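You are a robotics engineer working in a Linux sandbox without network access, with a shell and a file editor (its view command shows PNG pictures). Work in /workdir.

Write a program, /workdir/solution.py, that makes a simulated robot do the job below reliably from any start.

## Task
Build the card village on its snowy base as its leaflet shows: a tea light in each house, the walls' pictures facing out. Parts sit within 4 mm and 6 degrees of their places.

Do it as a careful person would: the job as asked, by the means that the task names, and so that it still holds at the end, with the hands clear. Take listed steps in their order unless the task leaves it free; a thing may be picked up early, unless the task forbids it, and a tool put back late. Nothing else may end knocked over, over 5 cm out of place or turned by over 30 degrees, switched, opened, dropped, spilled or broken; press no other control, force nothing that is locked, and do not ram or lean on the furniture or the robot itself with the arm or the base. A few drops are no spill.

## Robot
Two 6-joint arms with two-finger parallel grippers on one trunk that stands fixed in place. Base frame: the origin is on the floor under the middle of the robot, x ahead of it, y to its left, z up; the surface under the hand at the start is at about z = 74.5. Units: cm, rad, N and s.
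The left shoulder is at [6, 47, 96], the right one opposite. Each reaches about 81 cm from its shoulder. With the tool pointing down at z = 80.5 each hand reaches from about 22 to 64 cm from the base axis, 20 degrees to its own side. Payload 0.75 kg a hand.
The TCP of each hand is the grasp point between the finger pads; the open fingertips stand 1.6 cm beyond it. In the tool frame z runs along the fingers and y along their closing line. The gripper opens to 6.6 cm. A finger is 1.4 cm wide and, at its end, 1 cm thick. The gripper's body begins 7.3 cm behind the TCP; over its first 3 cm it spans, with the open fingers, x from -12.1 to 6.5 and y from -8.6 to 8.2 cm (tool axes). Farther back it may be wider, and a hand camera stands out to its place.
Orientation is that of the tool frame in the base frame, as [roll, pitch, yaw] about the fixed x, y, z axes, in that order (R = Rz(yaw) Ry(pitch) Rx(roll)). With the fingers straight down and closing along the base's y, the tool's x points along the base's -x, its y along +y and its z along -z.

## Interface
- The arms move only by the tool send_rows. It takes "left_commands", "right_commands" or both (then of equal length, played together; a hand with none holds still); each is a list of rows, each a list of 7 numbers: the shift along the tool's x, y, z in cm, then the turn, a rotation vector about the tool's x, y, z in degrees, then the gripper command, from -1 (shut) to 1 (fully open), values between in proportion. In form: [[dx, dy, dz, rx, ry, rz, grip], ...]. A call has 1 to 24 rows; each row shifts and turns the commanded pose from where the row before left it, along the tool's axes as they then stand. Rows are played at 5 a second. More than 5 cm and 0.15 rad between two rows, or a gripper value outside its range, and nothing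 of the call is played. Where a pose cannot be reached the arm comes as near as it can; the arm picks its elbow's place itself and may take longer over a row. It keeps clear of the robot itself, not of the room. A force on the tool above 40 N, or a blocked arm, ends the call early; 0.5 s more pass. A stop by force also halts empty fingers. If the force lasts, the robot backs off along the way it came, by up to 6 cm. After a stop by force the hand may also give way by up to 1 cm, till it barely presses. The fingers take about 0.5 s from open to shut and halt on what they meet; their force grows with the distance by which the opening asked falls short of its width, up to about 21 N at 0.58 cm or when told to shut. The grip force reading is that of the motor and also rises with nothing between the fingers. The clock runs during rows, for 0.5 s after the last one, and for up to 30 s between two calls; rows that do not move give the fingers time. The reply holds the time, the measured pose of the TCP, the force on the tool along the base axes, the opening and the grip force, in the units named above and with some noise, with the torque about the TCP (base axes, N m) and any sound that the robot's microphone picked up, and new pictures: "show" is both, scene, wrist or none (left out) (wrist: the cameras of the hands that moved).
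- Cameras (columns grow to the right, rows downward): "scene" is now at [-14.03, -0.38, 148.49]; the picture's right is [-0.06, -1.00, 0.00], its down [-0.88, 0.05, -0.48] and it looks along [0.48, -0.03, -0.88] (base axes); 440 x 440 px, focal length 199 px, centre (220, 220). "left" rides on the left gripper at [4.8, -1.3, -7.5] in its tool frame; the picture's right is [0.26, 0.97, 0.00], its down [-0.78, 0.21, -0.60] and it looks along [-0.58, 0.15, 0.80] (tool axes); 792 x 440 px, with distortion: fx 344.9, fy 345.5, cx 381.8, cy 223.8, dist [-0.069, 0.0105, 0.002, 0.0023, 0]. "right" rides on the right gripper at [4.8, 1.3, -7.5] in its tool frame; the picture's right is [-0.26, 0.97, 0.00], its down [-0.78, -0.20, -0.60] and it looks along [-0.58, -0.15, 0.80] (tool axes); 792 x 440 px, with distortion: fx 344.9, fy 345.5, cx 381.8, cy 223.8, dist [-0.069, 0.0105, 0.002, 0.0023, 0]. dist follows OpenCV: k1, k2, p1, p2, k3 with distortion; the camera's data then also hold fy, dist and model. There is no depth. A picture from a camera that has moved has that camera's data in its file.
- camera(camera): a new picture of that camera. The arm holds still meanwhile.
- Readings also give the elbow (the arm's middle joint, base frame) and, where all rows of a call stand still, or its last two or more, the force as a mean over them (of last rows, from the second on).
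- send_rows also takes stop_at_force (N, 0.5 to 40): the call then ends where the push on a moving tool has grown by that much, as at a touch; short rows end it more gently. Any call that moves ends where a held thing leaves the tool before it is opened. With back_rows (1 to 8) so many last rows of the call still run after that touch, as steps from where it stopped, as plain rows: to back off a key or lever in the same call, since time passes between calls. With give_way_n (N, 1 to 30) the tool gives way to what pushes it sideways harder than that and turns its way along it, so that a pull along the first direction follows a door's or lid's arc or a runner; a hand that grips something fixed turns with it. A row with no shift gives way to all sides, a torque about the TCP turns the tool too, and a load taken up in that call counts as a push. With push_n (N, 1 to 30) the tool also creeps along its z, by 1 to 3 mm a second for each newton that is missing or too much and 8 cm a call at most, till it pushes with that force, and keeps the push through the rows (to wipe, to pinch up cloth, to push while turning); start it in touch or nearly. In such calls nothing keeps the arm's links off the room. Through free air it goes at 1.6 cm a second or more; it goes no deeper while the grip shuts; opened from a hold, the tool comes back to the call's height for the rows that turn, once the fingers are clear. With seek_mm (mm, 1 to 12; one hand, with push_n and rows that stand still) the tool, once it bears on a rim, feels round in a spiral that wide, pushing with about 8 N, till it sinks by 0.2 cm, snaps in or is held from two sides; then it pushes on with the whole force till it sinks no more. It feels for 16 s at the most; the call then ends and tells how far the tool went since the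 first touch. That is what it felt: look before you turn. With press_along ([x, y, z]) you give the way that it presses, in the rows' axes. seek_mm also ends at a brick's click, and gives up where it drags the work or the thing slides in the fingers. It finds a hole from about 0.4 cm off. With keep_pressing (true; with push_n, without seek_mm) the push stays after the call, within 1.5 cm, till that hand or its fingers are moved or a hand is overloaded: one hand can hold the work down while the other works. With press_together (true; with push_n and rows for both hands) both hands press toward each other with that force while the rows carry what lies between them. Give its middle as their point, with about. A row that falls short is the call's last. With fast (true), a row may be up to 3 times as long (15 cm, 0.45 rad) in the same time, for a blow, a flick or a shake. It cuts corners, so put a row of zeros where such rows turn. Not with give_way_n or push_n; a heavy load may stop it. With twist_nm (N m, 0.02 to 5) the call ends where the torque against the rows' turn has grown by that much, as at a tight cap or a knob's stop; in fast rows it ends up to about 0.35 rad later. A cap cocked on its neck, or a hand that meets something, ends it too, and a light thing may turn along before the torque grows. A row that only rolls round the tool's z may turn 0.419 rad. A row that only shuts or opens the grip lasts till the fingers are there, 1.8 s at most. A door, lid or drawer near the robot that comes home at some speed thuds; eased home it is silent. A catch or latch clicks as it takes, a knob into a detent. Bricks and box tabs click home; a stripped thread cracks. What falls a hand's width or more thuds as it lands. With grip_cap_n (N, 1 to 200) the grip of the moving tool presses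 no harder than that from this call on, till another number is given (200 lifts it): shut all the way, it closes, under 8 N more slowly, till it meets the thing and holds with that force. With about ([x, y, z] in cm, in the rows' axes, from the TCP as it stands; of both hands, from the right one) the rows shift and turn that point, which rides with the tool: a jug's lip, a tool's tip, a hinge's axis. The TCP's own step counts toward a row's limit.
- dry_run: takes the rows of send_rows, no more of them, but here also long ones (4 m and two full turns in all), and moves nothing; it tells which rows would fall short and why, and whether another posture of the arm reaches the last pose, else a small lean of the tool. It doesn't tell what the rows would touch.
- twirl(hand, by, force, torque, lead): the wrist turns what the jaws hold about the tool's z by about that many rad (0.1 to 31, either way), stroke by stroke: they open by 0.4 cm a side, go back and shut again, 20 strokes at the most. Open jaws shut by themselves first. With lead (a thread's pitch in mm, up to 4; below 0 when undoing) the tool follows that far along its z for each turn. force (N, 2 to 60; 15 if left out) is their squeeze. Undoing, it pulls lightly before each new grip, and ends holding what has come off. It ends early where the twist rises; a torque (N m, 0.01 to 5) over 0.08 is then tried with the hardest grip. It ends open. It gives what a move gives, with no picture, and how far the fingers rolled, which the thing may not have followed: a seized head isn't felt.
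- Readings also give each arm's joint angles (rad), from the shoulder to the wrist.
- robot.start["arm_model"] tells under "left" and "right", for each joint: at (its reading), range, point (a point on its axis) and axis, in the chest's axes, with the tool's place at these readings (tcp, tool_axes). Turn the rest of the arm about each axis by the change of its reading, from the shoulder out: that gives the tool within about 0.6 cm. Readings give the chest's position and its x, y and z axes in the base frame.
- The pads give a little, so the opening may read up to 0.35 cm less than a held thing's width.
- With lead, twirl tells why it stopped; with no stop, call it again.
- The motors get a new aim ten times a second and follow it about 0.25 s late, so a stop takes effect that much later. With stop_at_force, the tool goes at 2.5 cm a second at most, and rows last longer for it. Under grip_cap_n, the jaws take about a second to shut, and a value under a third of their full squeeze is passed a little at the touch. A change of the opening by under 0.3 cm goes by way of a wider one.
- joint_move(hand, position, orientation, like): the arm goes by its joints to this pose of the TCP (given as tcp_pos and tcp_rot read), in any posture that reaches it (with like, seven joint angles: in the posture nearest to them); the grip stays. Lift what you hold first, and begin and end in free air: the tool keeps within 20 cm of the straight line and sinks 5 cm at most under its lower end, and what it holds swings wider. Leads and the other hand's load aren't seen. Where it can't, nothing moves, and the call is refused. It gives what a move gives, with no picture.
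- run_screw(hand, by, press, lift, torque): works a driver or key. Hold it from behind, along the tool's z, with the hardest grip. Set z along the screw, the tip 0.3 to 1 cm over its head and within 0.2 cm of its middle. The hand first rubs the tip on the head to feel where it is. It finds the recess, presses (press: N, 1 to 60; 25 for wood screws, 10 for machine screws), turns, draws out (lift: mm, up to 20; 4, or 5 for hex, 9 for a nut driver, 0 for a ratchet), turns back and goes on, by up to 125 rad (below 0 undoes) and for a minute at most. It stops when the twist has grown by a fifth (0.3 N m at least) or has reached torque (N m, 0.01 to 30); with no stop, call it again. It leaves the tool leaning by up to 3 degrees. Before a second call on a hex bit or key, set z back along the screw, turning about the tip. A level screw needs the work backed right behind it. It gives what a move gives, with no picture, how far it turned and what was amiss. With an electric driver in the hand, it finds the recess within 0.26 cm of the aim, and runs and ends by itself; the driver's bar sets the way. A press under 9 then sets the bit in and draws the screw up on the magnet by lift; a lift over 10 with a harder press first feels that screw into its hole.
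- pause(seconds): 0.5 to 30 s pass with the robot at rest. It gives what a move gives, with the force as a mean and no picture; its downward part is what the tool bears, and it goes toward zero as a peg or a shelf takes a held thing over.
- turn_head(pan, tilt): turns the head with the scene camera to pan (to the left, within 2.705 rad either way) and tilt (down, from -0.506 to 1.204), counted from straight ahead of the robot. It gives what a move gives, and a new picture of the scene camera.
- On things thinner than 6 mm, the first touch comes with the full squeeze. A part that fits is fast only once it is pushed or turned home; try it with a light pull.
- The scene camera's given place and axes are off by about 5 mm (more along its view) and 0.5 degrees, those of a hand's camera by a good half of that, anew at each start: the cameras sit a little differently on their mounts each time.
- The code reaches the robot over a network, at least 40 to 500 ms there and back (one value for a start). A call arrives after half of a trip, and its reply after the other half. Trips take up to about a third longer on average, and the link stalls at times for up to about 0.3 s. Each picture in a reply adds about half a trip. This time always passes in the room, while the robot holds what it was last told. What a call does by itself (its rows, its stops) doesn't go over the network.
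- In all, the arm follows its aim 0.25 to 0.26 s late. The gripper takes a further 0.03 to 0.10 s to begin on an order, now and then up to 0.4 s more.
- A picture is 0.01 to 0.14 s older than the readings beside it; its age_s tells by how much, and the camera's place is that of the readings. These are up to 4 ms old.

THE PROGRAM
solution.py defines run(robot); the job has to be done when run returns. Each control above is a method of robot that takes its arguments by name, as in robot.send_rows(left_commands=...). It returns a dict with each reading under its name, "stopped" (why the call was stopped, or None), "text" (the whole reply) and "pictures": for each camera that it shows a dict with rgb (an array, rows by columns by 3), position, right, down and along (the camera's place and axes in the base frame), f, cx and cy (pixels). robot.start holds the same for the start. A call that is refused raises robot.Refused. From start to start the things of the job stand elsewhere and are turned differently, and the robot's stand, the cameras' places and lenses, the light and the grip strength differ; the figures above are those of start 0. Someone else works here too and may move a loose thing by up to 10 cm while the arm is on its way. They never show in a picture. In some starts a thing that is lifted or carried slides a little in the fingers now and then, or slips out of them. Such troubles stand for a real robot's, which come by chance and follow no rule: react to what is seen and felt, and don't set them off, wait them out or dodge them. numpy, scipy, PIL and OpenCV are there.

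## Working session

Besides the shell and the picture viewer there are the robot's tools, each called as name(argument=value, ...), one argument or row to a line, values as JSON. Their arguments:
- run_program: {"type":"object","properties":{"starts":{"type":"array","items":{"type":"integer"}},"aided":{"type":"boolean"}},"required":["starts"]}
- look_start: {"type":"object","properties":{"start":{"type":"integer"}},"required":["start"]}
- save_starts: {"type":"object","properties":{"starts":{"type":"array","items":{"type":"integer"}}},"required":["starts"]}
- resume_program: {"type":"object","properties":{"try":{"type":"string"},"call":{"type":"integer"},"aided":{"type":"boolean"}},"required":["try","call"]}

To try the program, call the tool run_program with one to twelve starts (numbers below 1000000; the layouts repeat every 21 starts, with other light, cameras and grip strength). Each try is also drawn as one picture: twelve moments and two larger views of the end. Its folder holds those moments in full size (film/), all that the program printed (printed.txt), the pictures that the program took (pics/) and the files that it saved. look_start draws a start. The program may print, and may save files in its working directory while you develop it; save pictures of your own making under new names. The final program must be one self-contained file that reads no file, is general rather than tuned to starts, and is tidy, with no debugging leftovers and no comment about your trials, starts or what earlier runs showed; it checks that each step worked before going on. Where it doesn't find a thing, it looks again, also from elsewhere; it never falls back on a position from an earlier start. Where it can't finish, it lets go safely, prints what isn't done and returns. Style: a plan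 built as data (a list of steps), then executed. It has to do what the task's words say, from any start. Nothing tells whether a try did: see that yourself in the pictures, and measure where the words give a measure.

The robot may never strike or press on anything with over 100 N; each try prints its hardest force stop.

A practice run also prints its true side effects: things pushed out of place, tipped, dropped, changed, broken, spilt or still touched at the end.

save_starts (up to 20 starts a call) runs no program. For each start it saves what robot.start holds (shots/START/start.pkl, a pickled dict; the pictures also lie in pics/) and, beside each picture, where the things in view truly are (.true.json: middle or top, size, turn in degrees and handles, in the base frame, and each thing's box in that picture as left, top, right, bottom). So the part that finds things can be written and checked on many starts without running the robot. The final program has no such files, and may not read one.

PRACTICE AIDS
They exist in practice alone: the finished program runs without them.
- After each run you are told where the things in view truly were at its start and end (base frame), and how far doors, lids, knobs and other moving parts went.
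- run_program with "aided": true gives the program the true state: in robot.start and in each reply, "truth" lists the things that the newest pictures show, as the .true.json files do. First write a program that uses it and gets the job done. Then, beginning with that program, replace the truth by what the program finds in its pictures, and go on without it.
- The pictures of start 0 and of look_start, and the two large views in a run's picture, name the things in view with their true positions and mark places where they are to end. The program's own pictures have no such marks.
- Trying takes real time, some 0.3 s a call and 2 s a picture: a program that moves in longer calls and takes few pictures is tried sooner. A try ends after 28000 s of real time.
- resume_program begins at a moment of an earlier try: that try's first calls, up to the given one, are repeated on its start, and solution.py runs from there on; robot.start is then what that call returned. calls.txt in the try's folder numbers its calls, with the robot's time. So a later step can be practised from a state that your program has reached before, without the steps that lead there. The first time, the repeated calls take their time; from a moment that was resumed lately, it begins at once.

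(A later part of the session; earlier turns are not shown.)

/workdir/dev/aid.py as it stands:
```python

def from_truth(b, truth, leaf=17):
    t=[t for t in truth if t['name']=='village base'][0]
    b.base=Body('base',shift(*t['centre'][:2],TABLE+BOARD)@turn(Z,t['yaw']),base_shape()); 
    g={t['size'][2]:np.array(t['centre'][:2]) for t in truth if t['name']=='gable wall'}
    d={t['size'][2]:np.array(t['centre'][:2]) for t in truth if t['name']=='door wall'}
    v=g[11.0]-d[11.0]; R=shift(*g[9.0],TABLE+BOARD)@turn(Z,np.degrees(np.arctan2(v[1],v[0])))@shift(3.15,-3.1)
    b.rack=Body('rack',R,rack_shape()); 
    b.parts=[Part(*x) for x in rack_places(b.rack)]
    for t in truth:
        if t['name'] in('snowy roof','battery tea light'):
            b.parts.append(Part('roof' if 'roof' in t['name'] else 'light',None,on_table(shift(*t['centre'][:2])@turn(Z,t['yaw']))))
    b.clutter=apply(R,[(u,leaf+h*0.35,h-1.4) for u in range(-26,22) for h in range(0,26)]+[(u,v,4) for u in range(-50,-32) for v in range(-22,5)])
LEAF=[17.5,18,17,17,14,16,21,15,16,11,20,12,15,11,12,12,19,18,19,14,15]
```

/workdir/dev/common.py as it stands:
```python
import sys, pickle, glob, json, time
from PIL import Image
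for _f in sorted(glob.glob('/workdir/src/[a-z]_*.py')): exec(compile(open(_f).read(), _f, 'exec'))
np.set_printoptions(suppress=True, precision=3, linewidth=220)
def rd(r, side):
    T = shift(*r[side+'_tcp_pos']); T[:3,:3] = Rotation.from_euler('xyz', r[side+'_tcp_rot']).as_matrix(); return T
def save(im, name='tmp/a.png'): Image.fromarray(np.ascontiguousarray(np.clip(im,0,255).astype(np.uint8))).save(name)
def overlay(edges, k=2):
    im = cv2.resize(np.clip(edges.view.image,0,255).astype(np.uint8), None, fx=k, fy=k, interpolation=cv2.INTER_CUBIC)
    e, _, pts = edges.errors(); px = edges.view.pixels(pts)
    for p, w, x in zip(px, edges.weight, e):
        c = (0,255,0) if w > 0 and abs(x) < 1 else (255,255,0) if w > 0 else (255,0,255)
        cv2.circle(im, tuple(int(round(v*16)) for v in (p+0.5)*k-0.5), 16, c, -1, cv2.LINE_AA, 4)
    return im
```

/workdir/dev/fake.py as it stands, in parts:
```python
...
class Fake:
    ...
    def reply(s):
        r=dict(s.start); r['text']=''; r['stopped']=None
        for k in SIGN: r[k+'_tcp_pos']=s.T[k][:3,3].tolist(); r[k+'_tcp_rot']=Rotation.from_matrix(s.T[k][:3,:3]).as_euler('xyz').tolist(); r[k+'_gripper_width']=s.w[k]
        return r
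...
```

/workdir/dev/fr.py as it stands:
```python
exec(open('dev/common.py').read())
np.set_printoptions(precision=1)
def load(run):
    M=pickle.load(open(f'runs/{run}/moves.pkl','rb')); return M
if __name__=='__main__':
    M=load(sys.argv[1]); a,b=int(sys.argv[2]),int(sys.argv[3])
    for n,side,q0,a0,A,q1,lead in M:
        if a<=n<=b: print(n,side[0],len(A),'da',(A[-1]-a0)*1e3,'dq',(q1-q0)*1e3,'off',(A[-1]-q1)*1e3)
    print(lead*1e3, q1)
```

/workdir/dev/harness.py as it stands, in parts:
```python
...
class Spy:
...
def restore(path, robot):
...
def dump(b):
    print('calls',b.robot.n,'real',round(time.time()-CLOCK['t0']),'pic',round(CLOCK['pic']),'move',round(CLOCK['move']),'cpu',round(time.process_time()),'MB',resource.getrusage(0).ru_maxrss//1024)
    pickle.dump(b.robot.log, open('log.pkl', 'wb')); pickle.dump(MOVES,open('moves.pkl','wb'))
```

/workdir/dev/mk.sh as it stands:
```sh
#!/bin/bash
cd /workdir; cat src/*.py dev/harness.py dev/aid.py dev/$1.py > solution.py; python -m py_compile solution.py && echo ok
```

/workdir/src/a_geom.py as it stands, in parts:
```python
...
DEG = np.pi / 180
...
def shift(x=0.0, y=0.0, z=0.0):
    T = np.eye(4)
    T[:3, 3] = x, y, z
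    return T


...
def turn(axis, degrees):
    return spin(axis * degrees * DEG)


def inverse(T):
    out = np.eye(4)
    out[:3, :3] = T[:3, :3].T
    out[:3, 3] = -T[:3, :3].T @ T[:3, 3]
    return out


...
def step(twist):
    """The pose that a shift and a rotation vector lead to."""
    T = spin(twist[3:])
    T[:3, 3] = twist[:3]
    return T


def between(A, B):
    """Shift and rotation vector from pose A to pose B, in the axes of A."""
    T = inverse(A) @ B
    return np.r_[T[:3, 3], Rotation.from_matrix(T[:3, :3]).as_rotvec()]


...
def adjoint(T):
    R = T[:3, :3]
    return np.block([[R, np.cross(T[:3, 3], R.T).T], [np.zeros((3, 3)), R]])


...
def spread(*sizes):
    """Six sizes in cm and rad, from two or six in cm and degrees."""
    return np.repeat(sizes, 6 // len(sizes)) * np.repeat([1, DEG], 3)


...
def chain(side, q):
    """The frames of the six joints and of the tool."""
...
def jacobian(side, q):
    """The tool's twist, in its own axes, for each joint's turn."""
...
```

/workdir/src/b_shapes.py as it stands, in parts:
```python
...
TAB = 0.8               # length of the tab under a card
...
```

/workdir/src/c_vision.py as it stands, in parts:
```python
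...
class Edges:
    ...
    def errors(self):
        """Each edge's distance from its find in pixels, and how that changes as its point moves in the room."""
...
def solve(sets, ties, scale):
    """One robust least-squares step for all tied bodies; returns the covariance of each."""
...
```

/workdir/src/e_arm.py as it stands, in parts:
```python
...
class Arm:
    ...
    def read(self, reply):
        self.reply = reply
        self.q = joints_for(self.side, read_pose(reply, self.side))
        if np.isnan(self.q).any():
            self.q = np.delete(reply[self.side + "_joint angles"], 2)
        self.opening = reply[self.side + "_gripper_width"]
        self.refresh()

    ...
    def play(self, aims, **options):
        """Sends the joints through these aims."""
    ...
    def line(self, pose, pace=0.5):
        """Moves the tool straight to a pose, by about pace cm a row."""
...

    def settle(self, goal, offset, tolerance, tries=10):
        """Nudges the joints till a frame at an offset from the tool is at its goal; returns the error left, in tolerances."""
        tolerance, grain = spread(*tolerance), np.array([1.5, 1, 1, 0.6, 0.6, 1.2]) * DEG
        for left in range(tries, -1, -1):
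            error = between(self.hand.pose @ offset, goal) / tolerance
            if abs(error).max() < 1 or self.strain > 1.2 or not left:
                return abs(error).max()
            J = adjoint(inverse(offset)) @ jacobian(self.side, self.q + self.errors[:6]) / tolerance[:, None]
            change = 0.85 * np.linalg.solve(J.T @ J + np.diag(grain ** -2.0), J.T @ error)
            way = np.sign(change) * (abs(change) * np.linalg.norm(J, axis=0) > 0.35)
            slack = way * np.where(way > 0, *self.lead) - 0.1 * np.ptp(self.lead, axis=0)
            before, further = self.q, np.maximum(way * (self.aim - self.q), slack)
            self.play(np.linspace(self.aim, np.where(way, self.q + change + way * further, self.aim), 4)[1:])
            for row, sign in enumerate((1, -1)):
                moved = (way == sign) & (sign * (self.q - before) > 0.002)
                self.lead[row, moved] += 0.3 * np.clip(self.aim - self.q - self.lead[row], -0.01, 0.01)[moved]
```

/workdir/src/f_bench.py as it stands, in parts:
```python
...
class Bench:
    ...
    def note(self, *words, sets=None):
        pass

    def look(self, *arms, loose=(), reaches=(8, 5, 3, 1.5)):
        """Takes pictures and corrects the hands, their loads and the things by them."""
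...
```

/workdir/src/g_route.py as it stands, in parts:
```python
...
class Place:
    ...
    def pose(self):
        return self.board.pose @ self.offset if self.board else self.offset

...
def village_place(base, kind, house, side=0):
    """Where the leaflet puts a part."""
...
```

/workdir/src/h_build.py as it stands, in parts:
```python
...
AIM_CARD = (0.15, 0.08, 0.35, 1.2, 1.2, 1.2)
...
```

View /workdir/tmp/b.png

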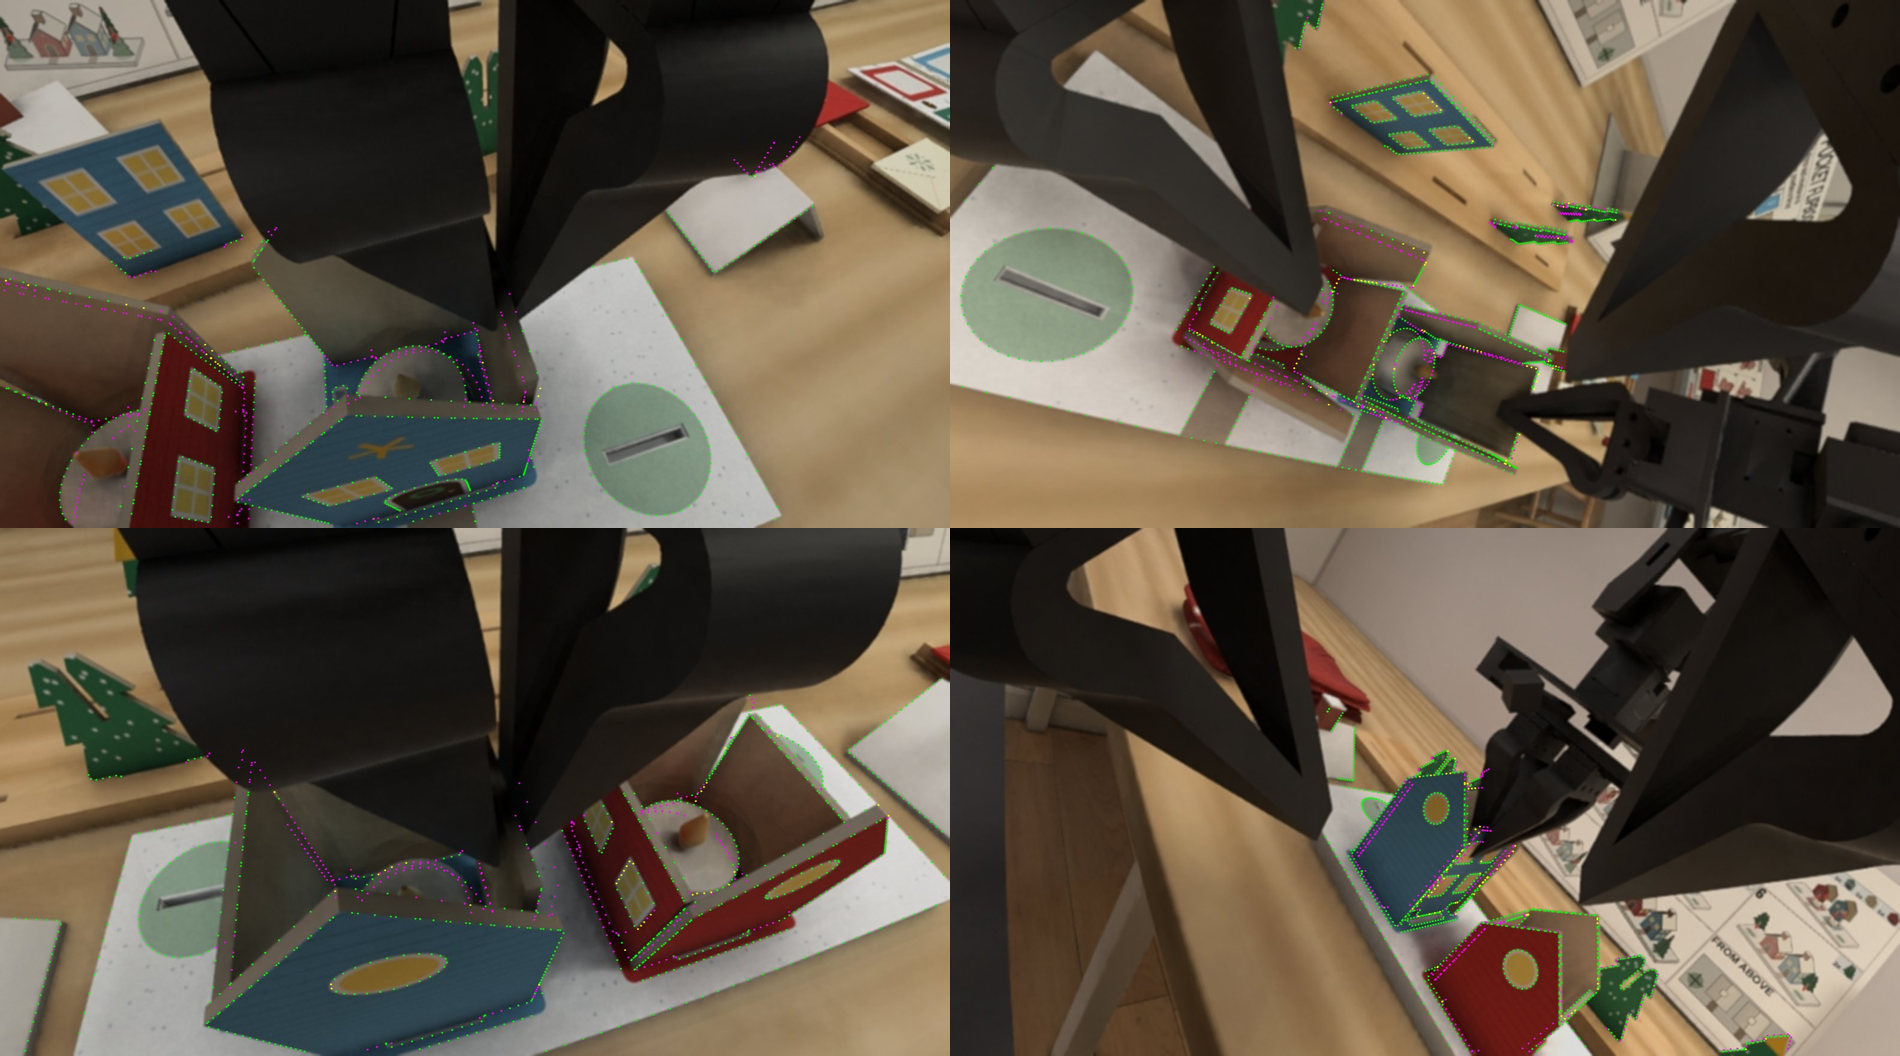

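```bash
cd /workdir && python - <<'EOF'
s=open('src/e_arm.py').read()
a=s.index("    def settle(")
s=s[:a]+'''    def levers(self, offset):
        """How a frame at an offset from the tool moves, in its own axes, for each joint's turn."""
        return adjoint(inverse(offset)) @ jacobian(self.side, self.q + self.errors[:6])

    def settle(self, goal, offset, tolerance, height=0.0, tries=10):
        """Nudges the joints till a frame at an offset from the tool is at its goal; returns the error left, in tolerances.

        With a height, the frame stays that far above the goal, on the arc along which the shoulder alone would lower it."""
        weigh, grain = np.diag(1 / spread(*tolerance)), np.array([1.5, 1, 1, 0.6, 0.6, 1.2]) * DEG
        if height:
            arc = self.levers(offset)[:, 1] / self.levers(offset)[2, 1]
            goal = goal @ step(height * arc)
            weigh[:2, 2] = -weigh[:2, :2] @ arc[:2]
        for left in range(tries, -1, -1):
            error = weigh @ between(self.hand.pose @ offset, goal)
            if abs(error).max() < 1 or self.strain > 1.2 or not left:
                return abs(error).max()
            J = weigh @ self.levers(offset)
            change = 0.85 * np.linalg.solve(J.T @ J + np.diag(grain ** -2.0), J.T @ error)
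            way = np.sign(change) * (abs(change) * np.linalg.norm(J, axis=0) > 0.35)
            slack = way * np.where(way > 0, *self.lead) - 0.1 * np.ptp(self.lead, axis=0)
            before, further = self.q, np.maximum(way * (self.aim - self.q), slack)
            self.play(np.linspace(self.aim, np.where(way, self.q + change + way * further, self.aim), 4)[1:])
            for row, sign in enumerate((1, -1)):
                moved = (way == sign) & (sign * (self.q - before) > 0.002)
                self.lead[row, moved] += 0.3 * np.clip(self.aim - self.q - self.lead[row], -0.01, 0.01)[moved]

    def sink(self, depth, upright=True):
        """Lowers the load with the wrist left still: straight down, or by the shoulder alone."""
        levers, change = self.levers(self.hold)[:3, :3], np.zeros(6)
        change[:3] = np.linalg.solve(levers, -depth * Z) if upright else -depth * Y / levers[2, 1]
        moving = abs(change) > 0.003
        lead = np.where(moving, np.where(change > 0, *self.lead), self.lead.mean(0))
        self.play([self.q + lead + part * change * moving for part in np.linspace(0, 1, 3 + int(depth / 0.25))])

    def wriggle(self):
        """Shakes the wrist and the heading loose while the shoulder keeps pressing."""
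        middle = np.where(np.arange(6) == 1, self.aim, self.q + self.lead.mean(0))
        swing = (np.ptp(self.lead, axis=0) / 2 + (0.001, 0, 0, 0.006, 0.006, 0.014)) * (1, 0, 1, 1, 1, 1)
        phases = np.outer(np.arange(18), (1, 0, 1, 1, 1, 1.5)) * np.pi / 3 + (0, 0, 0.5 * np.pi, 0, 0.5 * np.pi, 0)
        self.play([*(middle + swing * np.sin(phases)), middle])
'''
open('src/e_arm.py','w').write(s)
EOF
cat > dev/e14.py <<'EOF'

def experiment(b):
    L,R=b.arms; p=R.held; place=village_place(b.base,'door','red',0); tw=lambda: between(place.pose,p.pose)/spread(1,1)
    tool=lambda s: place.pose@s@inverse(R.hold); F=lambda: R.reply['right_force']
    rng=np.random.default_rng(1)
    for k,(dx,dy,rz) in enumerate([(0,0,0),(0,0,0),(0,0,0),(0,0.12,0),(0,-0.12,0),(0,0,2),(0.2,0.1,-1),(0,0,0),(0,0.15,1)]):
        R.line(tool(shift(z=2.6))); R.line(tool(shift(z=1.3)))
        if k%3==0: b.look(R,L)
        n=b.robot.n; ok=R.settle(place.pose@shift(dx,dy,TAB)@turn(Z,rz),R.hold,AIM_CARD,0.45); b.note('--',k,(dx,dy,rz),'settled',b.robot.n-n,ok,tw(),F())
        R.sink(tw()[2]-TAB+0.35,False); b.note('plunge',tw(),F(),R.strain)
        R.sink(tw()[2]+0.1); b.note('sink',tw(),F(),R.strain)
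        if tw()[2]>0.15:
            R.wriggle(); b.note('wriggle',tw(),F(),R.strain)
        if k%3==2: b.look(R,L); b.note('look',tw())
def run(robot):
    robot=Spy(robot,161); b=restore('/workdir/runs/017_start5/state0161.pkl',robot)
    try: experiment(b)
    finally: dump(b); print(open('notes.txt').read())
EOF
dev/mk.sh e14; tail -2 runs/017_start5/calls.txt
```

```text
ok
160 479.6 s send_rows
161 481.7 s send_rows
```

resume_program(
  try="017_start5",
  call=161,
  aided=true,
)

```text
start 5: the program ran to its end; ended at 589 s after 60 calls; force stops 0; side effects: village red front is still touched; picture: runs/018_start5/film.png
truly, at the start (base frame, cm): village base middle [38.2, -9.3, 75.4], turned 94.0 degrees; battery tea light middle [27.2, 17.5, 76.3], turned 132.0 degrees; snowy roof middle [41.1, 13.5, 77.5], turned -101.0 degrees; door wall middle [51.9, -10.2, 79.6], turned -90.0 degrees; gable wall middle [58.1, -3.8, 79.6], turned -90.0 degrees; window wall middle [51.9, 15.0, 78.0], turned -90.0 degrees; window wall middle [51.9, -27.0, 78.0], turned -90.0 degrees; battery tea light middle [38.6, -32.0, 76.3], turned 85.0 degrees; snowy roof middle [70.2, -22.1, 77.5], turned -103.0 degrees; door wall middle [58.1, 13.0, 80.6], turned -90.0 degrees; gable wall middle [58.1, -20.6, 80.6], turned -90.0 degrees; window wall middle [58.1, -12.2, 79.0], turned -90.0 degrees; window wall middle [51.9, -1.8, 79.0], turned -90.0 degrees; short fir half middle [51.9, 6.6, 78.5], turned -90.0 degrees; tall fir half middle [58.1, 4.6, 79.7], turned -90.0 degrees; short fir half middle [51.9, -18.6, 78.5], turned -90.0 degrees
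truly, at the end (base frame, cm): village base middle [38.4, -9.1, 75.4], turned 95.0 degrees; battery tea light middle [36.9, -4.4, 77.8], turned -116.0 degrees; snowy roof middle [41.1, 13.5, 77.5], turned -101.0 degrees; door wall middle [40.6, -13.8, 79.6], turned 95.0 degrees; gable wall middle [58.1, -3.8, 79.6], turned -90.0 degrees; window wall middle [51.9, 15.0, 78.0], turned -90.0 degrees; window wall middle [51.9, -27.0, 78.0], turned -90.0 degrees; battery tea light middle [37.7, -14.0, 77.8], turned -93.0 degrees; snowy roof middle [70.2, -22.1, 77.5], turned -103.0 degrees; door wall middle [58.1, 13.0, 80.6], turned -90.0 degrees; gable wall middle [58.1, -20.6, 80.6], turned -90.0 degrees; window wall middle [58.1, -12.2, 79.0], turned -90.0 degrees; window wall middle [51.9, -1.8, 79.0], turned -90.0 degrees; short fir half middle [51.9, 6.6, 78.5], turned -90.0 degrees; tall fir half middle [58.1, 4.6, 79.7], turned -90.0 degrees; short fir half middle [51.9, -18.6, 78.5], turned -90.0 degrees
5.70 6.90] 0.26
166 sink [0.29 -0.33 0.85 -0.01 -0.00 0.27] [-8.00 -8.90 13.30] 0.93
167 wriggle [0.26 -0.41 0.85 0.15 0.17 0.36] [-3.40 -3.60 13.60] 0.75
169 -- 1 [0 0 0] settled 0 0.87 [0.26 -0.19 1.29 -0.29 -0.52 0.26] [0.80 0.80 3.00]
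170 plunge [0.35 -0.22 0.84 -0.06 -0.52 0.22] [-3.30 -2.70 6.60] 0.28
171 sink [0.40 -0.34 0.85 -0.07 -0.40 0.22] [-7.30 -6.50 13.00] 0.94
172 wriggle [0.51 -0.49 0.84 -0.07 -0.40 0.28] [-0.80 0.00 14.20] 0.87
174 -- 2 [0 0 0] settled 0 0.42 [0.20 -0.17 1.29 -0.40 -0.53 0.05] [1.70 1.10 2.10]
175 plunge [0.15 -0.09 0.69 -0.06 -0.35 0.10] [-5.20 -4.80 6.50] 0.28
176 sink [0.14 -0.14 0.66 0.21 -0.11 0.34] [-8.00 -8.60 11.50] 0.75
177 wriggle [0.00 -0.05 0.02 0.87 0.31 0.20] [-7.10 -6.40 4.40] 0.01
178 look [0.01 -0.01 0.04 0.73 0.07 0.44]
183 -- 3 [0 0.12 0] settled 2 0.99 [0.13 -0.09 1.25 -0.11 -0.17 -0.11] [4.00 4.10 -2.80]
184 plunge [-0.04 0.07 0.28 0.60 0.36 0.15] [-4.40 -4.70 1.80] 0.00
185 sink [0.01 -0.00 0.04 0.77 0.48 0.34] [-8.60 -7.80 4.00] 0.06
188 -- 4 [0 -0.12 0] settled 1 0.74 [0.13 -0.20 0.99 -0.17 -0.46 0.19] [0.70 2.40 2.00]
189 plunge [0.15 -0.24 0.85 -0.17 -0.57 0.18] [-4.40 -4.90 7.30] 0.44
190 sink [0.26 -0.39 0.83 -0.12 -0.45 0.12] [-9.00 -8.60 13.00] 0.91
191 wriggle [0.36 -0.52 0.84 -0.17 -0.45 0.31] [-4.30 -2.10 11.40] 0.74
197 -- 5 [0 0 2] settled 4 0.46 [0.21 -0.21 1.40 -0.58 -0.57 1.75] [4.90 4.80 -1.50]
198 plunge [0.24 -0.03 0.72 -0.08 -0.44 1.77] [-3.80 -2.80 5.60] 0.30
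199 sink [0.19 -0.06 0.66 0.09 -0.21 1.74] [-8.90 -10.50 11.60] 0.75
200 wriggle [0.01 0.00 0.00 0.59 -0.02 1.23] [-1.10 -0.70 6.80] 0.25
201 look [-0.02 0.01 0.04 0.60 -0.17 1.06]
207 -- 6 [0.20 0.10 -1] settled 3 0.83 [0.30 0.06 0.96 0.06 -0.37 -0.52] [-1.60 0.20 -4.00]
208 plunge [0.44 0.01 0.86 -0.05 -0.66 -0.50] [-2.30 -2.30 7.70] 0.46
209 sink [0.52 -0.15 0.84 -0.05 -0.66 -0.50] [-7.80 -8.90 12.30] 0.95
210 wriggle [0.61 -0.24 0.85 -0.17 -0.78 -0.53] [0.60 1.60 14.80] 0.96
212 -- 7 [0 0 0] settled 0 0.48 [0.10 -0.20 1.34 -0.29 -0.48 0.13] [-3.40 -5.10 1.20]
213 plunge [-0.07 0.04 0.40 0.54 0.05 0.07] [-4.30 -3.40 1.20] 0.00
214 sink [-0.02 0.01 0.03 0.71 0.05 0.15] [-3.70 -4.10 1.60] 0.15
217 -- 8 [0 0.15 1] settled 1 0.67 [0.10 0.02 1.13 -0.12 -0.31 0.21] [2.00 1.60 1.80]
218 plunge [0.12 -0.02 0.68 -0.07 -0.36 0.30] [-1.40 -2.40 3.70] 0.32
219 sink [0.04 -0.08 0.61 0.20 -0.01 0.77] [-8.10 -8.10 9.60] 0.70
220 wriggle [-0.04 -0.01 0.04 0.53 0.17 0.59] [-0.30 -0.90 4.30] 0.18
221 look [-0.03 0.00 0.03 0.59 -0.05 0.64]
```

```bash
cd /workdir && python dev/fr.py 018_start5 163 221 | awk '$3>=5 || NF<4' | cut -c1-170 | head -40
```

```text
165 r 5 da [ 3.3 18.2 -9.1  3.8 -2.5 -8.8] dq [-0.3 10.2 -5.7  1.9 -2.3 -0.2] off [-0.2  1.3 -5.9 -2.6  0.5 -1.3]
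166 r 6 da [ -0.3  20.8 -25.4   1.9  -2.3  -0.2] dq [ -1.3   7.3 -13.7  -0.1  11.8  -2.1] off [  0.8  14.7 -17.6  -0.6 -13.7   0.6]
167 r 19 da [-1.3  0.   6.  -0.1 11.8 -2.1] dq [-1.2  5.1 -9.  -0.4  7.7 -3.5] off [ 0.7  9.7 -2.7 -0.2 -9.5  2. ]
170 r 6 da [ -5.6  18.7  -9.8   6.   -2.6 -10.5] dq [-0.4 11.8 -5.4  2.6 -3.5 -0.3] off [-0.1  1.5 -6.3 -3.2  1.7 -1.2]
171 r 6 da [ -0.4  20.5 -25.1   2.6  -3.5  -0.3] dq [ -0.1   5.4 -10.2  -1.3   6.1  -0.2] off [ -0.4  16.6 -21.2   0.6  -7.9  -1.3]
172 r 19 da [-0.1  0.   9.5 -1.3  6.1 -0.2] dq [ -0.3   6.1 -11.1   0.    4.7  -2. ] off [-0.2 10.5 -0.6 -0.7 -6.6  0.5]
175 r 6 da [-5.8 15.8 -4.3  5.  -6.1 -6.1] dq [-0.4 11.7  0.8  1.2 -6.2 -1.1] off [ -0.1   1.7 -12.4  -1.9   4.4  -0.4]
176 r 6 da [ -0.4  16.3 -16.9   1.2  -6.2  -1.1] dq [ -0.6   6.8 -11.3  -0.1  10.2  -6. ] off [  0.1  11.2 -18.   -0.6 -12.    4.5]
177 r 19 da [-0.6  0.   6.4 -0.1 10.2 -6. ] dq [-2.1 16.9 -6.9  2.5  3.3 -1.3] off [ 1.6 -5.7 -4.8 -3.2 -5.2 -0.2]
179 r 6 da [  7.  -74.7 -20.1  -5.5  54.3  12.5] dq [ -0.  -50.6  -5.5  -1.8  39.5   1.9] off [  8.3 -29.8 -19.4  -6.9   9.5  10.1]
184 r 6 da [ -8.3  45.4 -12.3   3.6  -4.4  -7. ] dq [-0.8 20.8 -1.6  0.6 -4.3 -5.1] off [  0.3  -8.2 -10.   -1.3   2.3   3.6]
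186 r 6 da [  3.6 -82.4   5.   -1.6  43.8   4.4] dq [ -0.4 -46.9  -1.5   1.7  40.3  -0.5] off [  3.6 -38.4  -8.7  -3.9  -0.5   7.3]
189 r 5 da [  4.8  16.5  -8.6   6.2  -8.2 -10.9] dq [-1.   2.3  0.6  1.3 -4.4 -1. ] off [  0.5   4.9 -11.9  -2.    2.3  -0.5]
190 r 6 da [ -1.   17.7 -19.8   1.3  -4.4  -1. ] dq [ -0.1   8.3 -14.5  -0.4   8.3   0.2] off [ -0.4  14.3 -17.2  -0.3 -10.3  -1.7]
191 r 19 da [-0.1  0.   5.9 -0.4  8.3  0.2] dq [ 0.3  4.2 -8.3 -0.9  2.9 -2.9] off [-0.8 10.1 -3.1  0.2 -4.9  1.4]
198 r 6 da [  5.1  44.9 -10.4   3.2  -4.3  -3. ] dq [ 0.7 13.9 -0.4  4.  -5.5 -0.6] off [ -0.8   2.  -11.8  -4.4   5.   -0. ]
199 r 6 da [  0.7  17.  -18.    4.   -5.5  -0.6] dq [-0.5  4.9 -6.4 -1.   6.3 -0.3] off [  0.5  14.1 -23.5   0.6  -6.8  -0.3]
200 r 19 da [-0.5  0.  11.3 -1.   6.3 -0.3] dq [-3.9 13.   0.5  3.9 -4.4  3.7] off [  3.9   1.  -12.7  -4.3   3.8  -4.4]
202 r 6 da [  5.7 -74.6 -22.7  -3.7  55.4  26.6] dq [  2.6 -46.6 -14.5  -3.3  46.6  14. ] off [  7.  -26.9 -21.   -4.7  12.6   8.2]
208 r 5 da [ 5.2 41.4  6.8  1.9 -6.4 -6.6] dq [ 0.1  1.4  0.3  2.3 -6.6 -0.4] off [ -0.2   5.2 -12.6  -3.1   6.1   0.8]
209 r 6 da [  0.1  17.7 -19.4   2.3  -6.6  -0.4] dq [ -0.9   5.8 -10.1   0.    4.1  -1.5] off [  0.9  17.  -21.9  -0.9  -4.7   1.8]
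210 r 19 da [-0.9  0.   9.6  0.   4.1 -1.5] dq [ 0.1  1.7 -3.8  0.3 -0.6  0.7] off [-0.1 15.3 -8.5 -1.1  0.  -0.3]
213 r 6 da [ -7.5  16.3   7.8   4.7  -4.9 -10.3] dq [-0.8 20.1 -1.5  2.7 -1.8 -1. ] off [  0.8  -5.6 -10.8  -3.5   1.2   1.4]
215 r 6 da [  8.9 -79.1  -5.6  -6.2  46.8   7. ] dq [  0.4 -51.2  -5.6  -2.6  43.8   2.6] off [  8.9 -27.4 -21.6  -6.    6.    6.9]
218 r 5 da [-8.4 13.4 -3.1  4.5 -7.4 -8.2] dq [-0.9  8.3  1.   0.7 -9.5 -1.9] off [  1.3   1.9 -13.9  -1.5   9.    2.2]
219 r 6 da [ -0.9  16.  -15.7   0.7  -9.5  -1.9] dq [-0.7  6.9 -9.5 -2.3  9.1 -9.1] off [  1.2  11.  -20.1   1.5  -9.6   9.4]
220 r 19 da [-0.7  0.   7.2 -2.3  9.1 -9.1] dq [-1.1 11.4  0.3  1.6 -5.   2. ] off [  1.6  -0.4 -13.1  -2.4   4.4  -1.6]
```

```bash
cd /workdir && cat > dev/fr2.py <<'EOF'
exec(open('dev/common.py').read()); np.set_printoptions(precision=1)
def basis(side,q):
    def h(q):
        F=chain(side,q); return np.r_[F[2][2,3]/30,F[3][2,3]/30,F[6][2,:3]]
    return np.array([(h(q+1e-4*e)-h(q))/1e-4 for e in np.eye(6)])   # joint x feature
D={}
for run in sys.argv[1:]:
    for n,side,q0,a0,A,q1,lead in pickle.load(open(f'runs/{run}/moves.pkl','rb')):
        if len(A)>7:
            k=max(3,len(A)//4); d=A[-1]-A[-k]; D.setdefault((run,side),[]).append((A[-1]-q1,d,basis(side,q1),len(A)))
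for j in range(6):
    print('joint',j)
    cols={0:[],1:[0,1,2,4],2:[1,2,4],3:[2,3,4],4:[2,3,4],5:[2,3]}[j]
    for key,R in D.items():
        R=[r for r in R if abs(r[1][j])>0.012 and r[3]>14]
        y=np.array([r[0][j] for r in R])*1e3; Xr=np.array([np.r_[1,np.sign(r[1][j]),r[2][j,cols]] for r in R])
        c=np.linalg.solve(Xr.T@Xr+0.02*np.eye(Xr.shape[1]),Xr.T@y); c0=np.linalg.lstsq(Xr[:,:2],y,rcond=None)[0]
        if len(R)>15: print('  ',key[0][4:],key[1][0],len(R),c,'res',np.std(y-Xr@c).round(1),'plain',c0,np.std(y-Xr[:,:2]@c0).round(1))
EOF
python dev/fr2.py 017_start{5,6,7,8,9}
```

```text
joint 0
   start6 l 20 [2.8 6.1] res 3.9 plain [2.8 6.1] 3.9
   start6 r 18 [-1.8  6.3] res 2.5 plain [-1.8  6.3] 2.5
   start8 l 22 [-0.   3.8] res 2.1 plain [-0.   3.8] 2.1
   start8 r 24 [-0.8  6.6] res 2.2 plain [-0.8  6.6] 2.2
joint 1
   start6 l 29 [-5.5  9.9  5.   9.5 -0.2  1. ] res 3.9 plain [-19.5   4.7] 5.2
   start6 r 30 [-25.6   7.4  30.8 -22.5  -1.1   2.6] res 4.8 plain [-8.1  4.2] 5.8
   start7 r 16 [-7.3  9.4  8.5  2.8 -1.7 13.7] res 3.8 plain [-15.9   7.4] 5.4
   start8 l 31 [ 7.7 13.8 13.  11.2 -0.7  4.7] res 4.8 plain [-13.9   4.4] 7.2
   start8 r 29 [-1.7 12.  10.   6.1  2.7 -2.5] res 4.0 plain [-12.1   4.3] 5.9
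   start9 l 17 [-0.2  9.1  6.2  7.1  0.   6.1] res 2.6 plain [-12.9   4.7] 4.0
   start9 r 16 [-11.    5.8   8.8  -4.3  -0.7  11.2] res 1.7 plain [-10.7   4.3] 3.3
joint 2
   start6 l 27 [ -9.    5.8 -10.   -1.9   2.9] res 6.6 plain [-1.1  5.1] 6.7
   start6 r 29 [38.5  8.6 60.9  4.1 10.8] res 8.2 plain [-18.5   9. ] 9.6
   start8 l 31 [-50.1   6.1 -44.   -0.5 -10.4] res 8.4 plain [-6.9  6.8] 9.0
   start8 r 25 [-1.7  9.8  1.3 -3.  17.2] res 7.8 plain [-5.7  8. ] 8.5
   start9 l 17 [-8.4  5.8  1.9  1.7 -4.3] res 4.0 plain [-9.1  6.3] 4.2
joint 3
   start6 l 19 [ 3.1  2.3 -2.4  0.1 14.3] res 4.5 plain [4. 7.] 5.6
   start6 r 19 [-1.2 -0.7  3.2  0.4  6.8] res 4.5 plain [-0.3  1.3] 5.0
   start8 l 22 [ 0.1  2.9 -1.  -1.7 10.3] res 2.2 plain [1.7 5.8] 3.8
   start8 r 20 [-1.4  3.6  3.2  2.5 11.8] res 3.1 plain [0.5 6.9] 5.4
joint 4
   start6 l 25 [-6.6  0.5  4.9  3.5  9.5] res 4.9 plain [-3.5  1.5] 5.8
   start6 r 22 [ 8.1  2.6 -3.6 -0.4 -4.6] res 4.5 plain [7.1 2.6] 5.2
   start8 l 29 [-1.4  0.2  2.   0.7  9.2] res 3.9 plain [-0.9  1. ] 4.4
   start8 r 28 [-3.7  0.9  1.9  3.2  5.6] res 4.7 plain [-3.6  1. ] 5.4
   start9 r 17 [-0.9  0.6 -0.6 -0.1  0.9] res 4.5 plain [-1.   0.6] 4.5
joint 5
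   start6 l 26 [ 2.9  1.3 -3.6 -8.7] res 7.5 plain [1.4 1.9] 8.2
   start6 r 26 [0.2 4.4 4.3 5.7] res 5.4 plain [0.8 4. ] 5.8
   start8 l 30 [ 0.1  5.1  3.  -1.2] res 4.4 plain [0.1 4.7] 4.5
   start8 r 29 [ 1.3  5.7 -2.1  5.4] res 4.2 plain [1.2 6.1] 4.8
   start9 l 16 [-1.8  5.6  0.4 -2.8] res 4.2 plain [-2.2  6.4] 4.4
   start9 r 17 [-1.   4.4 -7.5  1.2] res 4.1 plain [-1.1  4.9] 4.8
```

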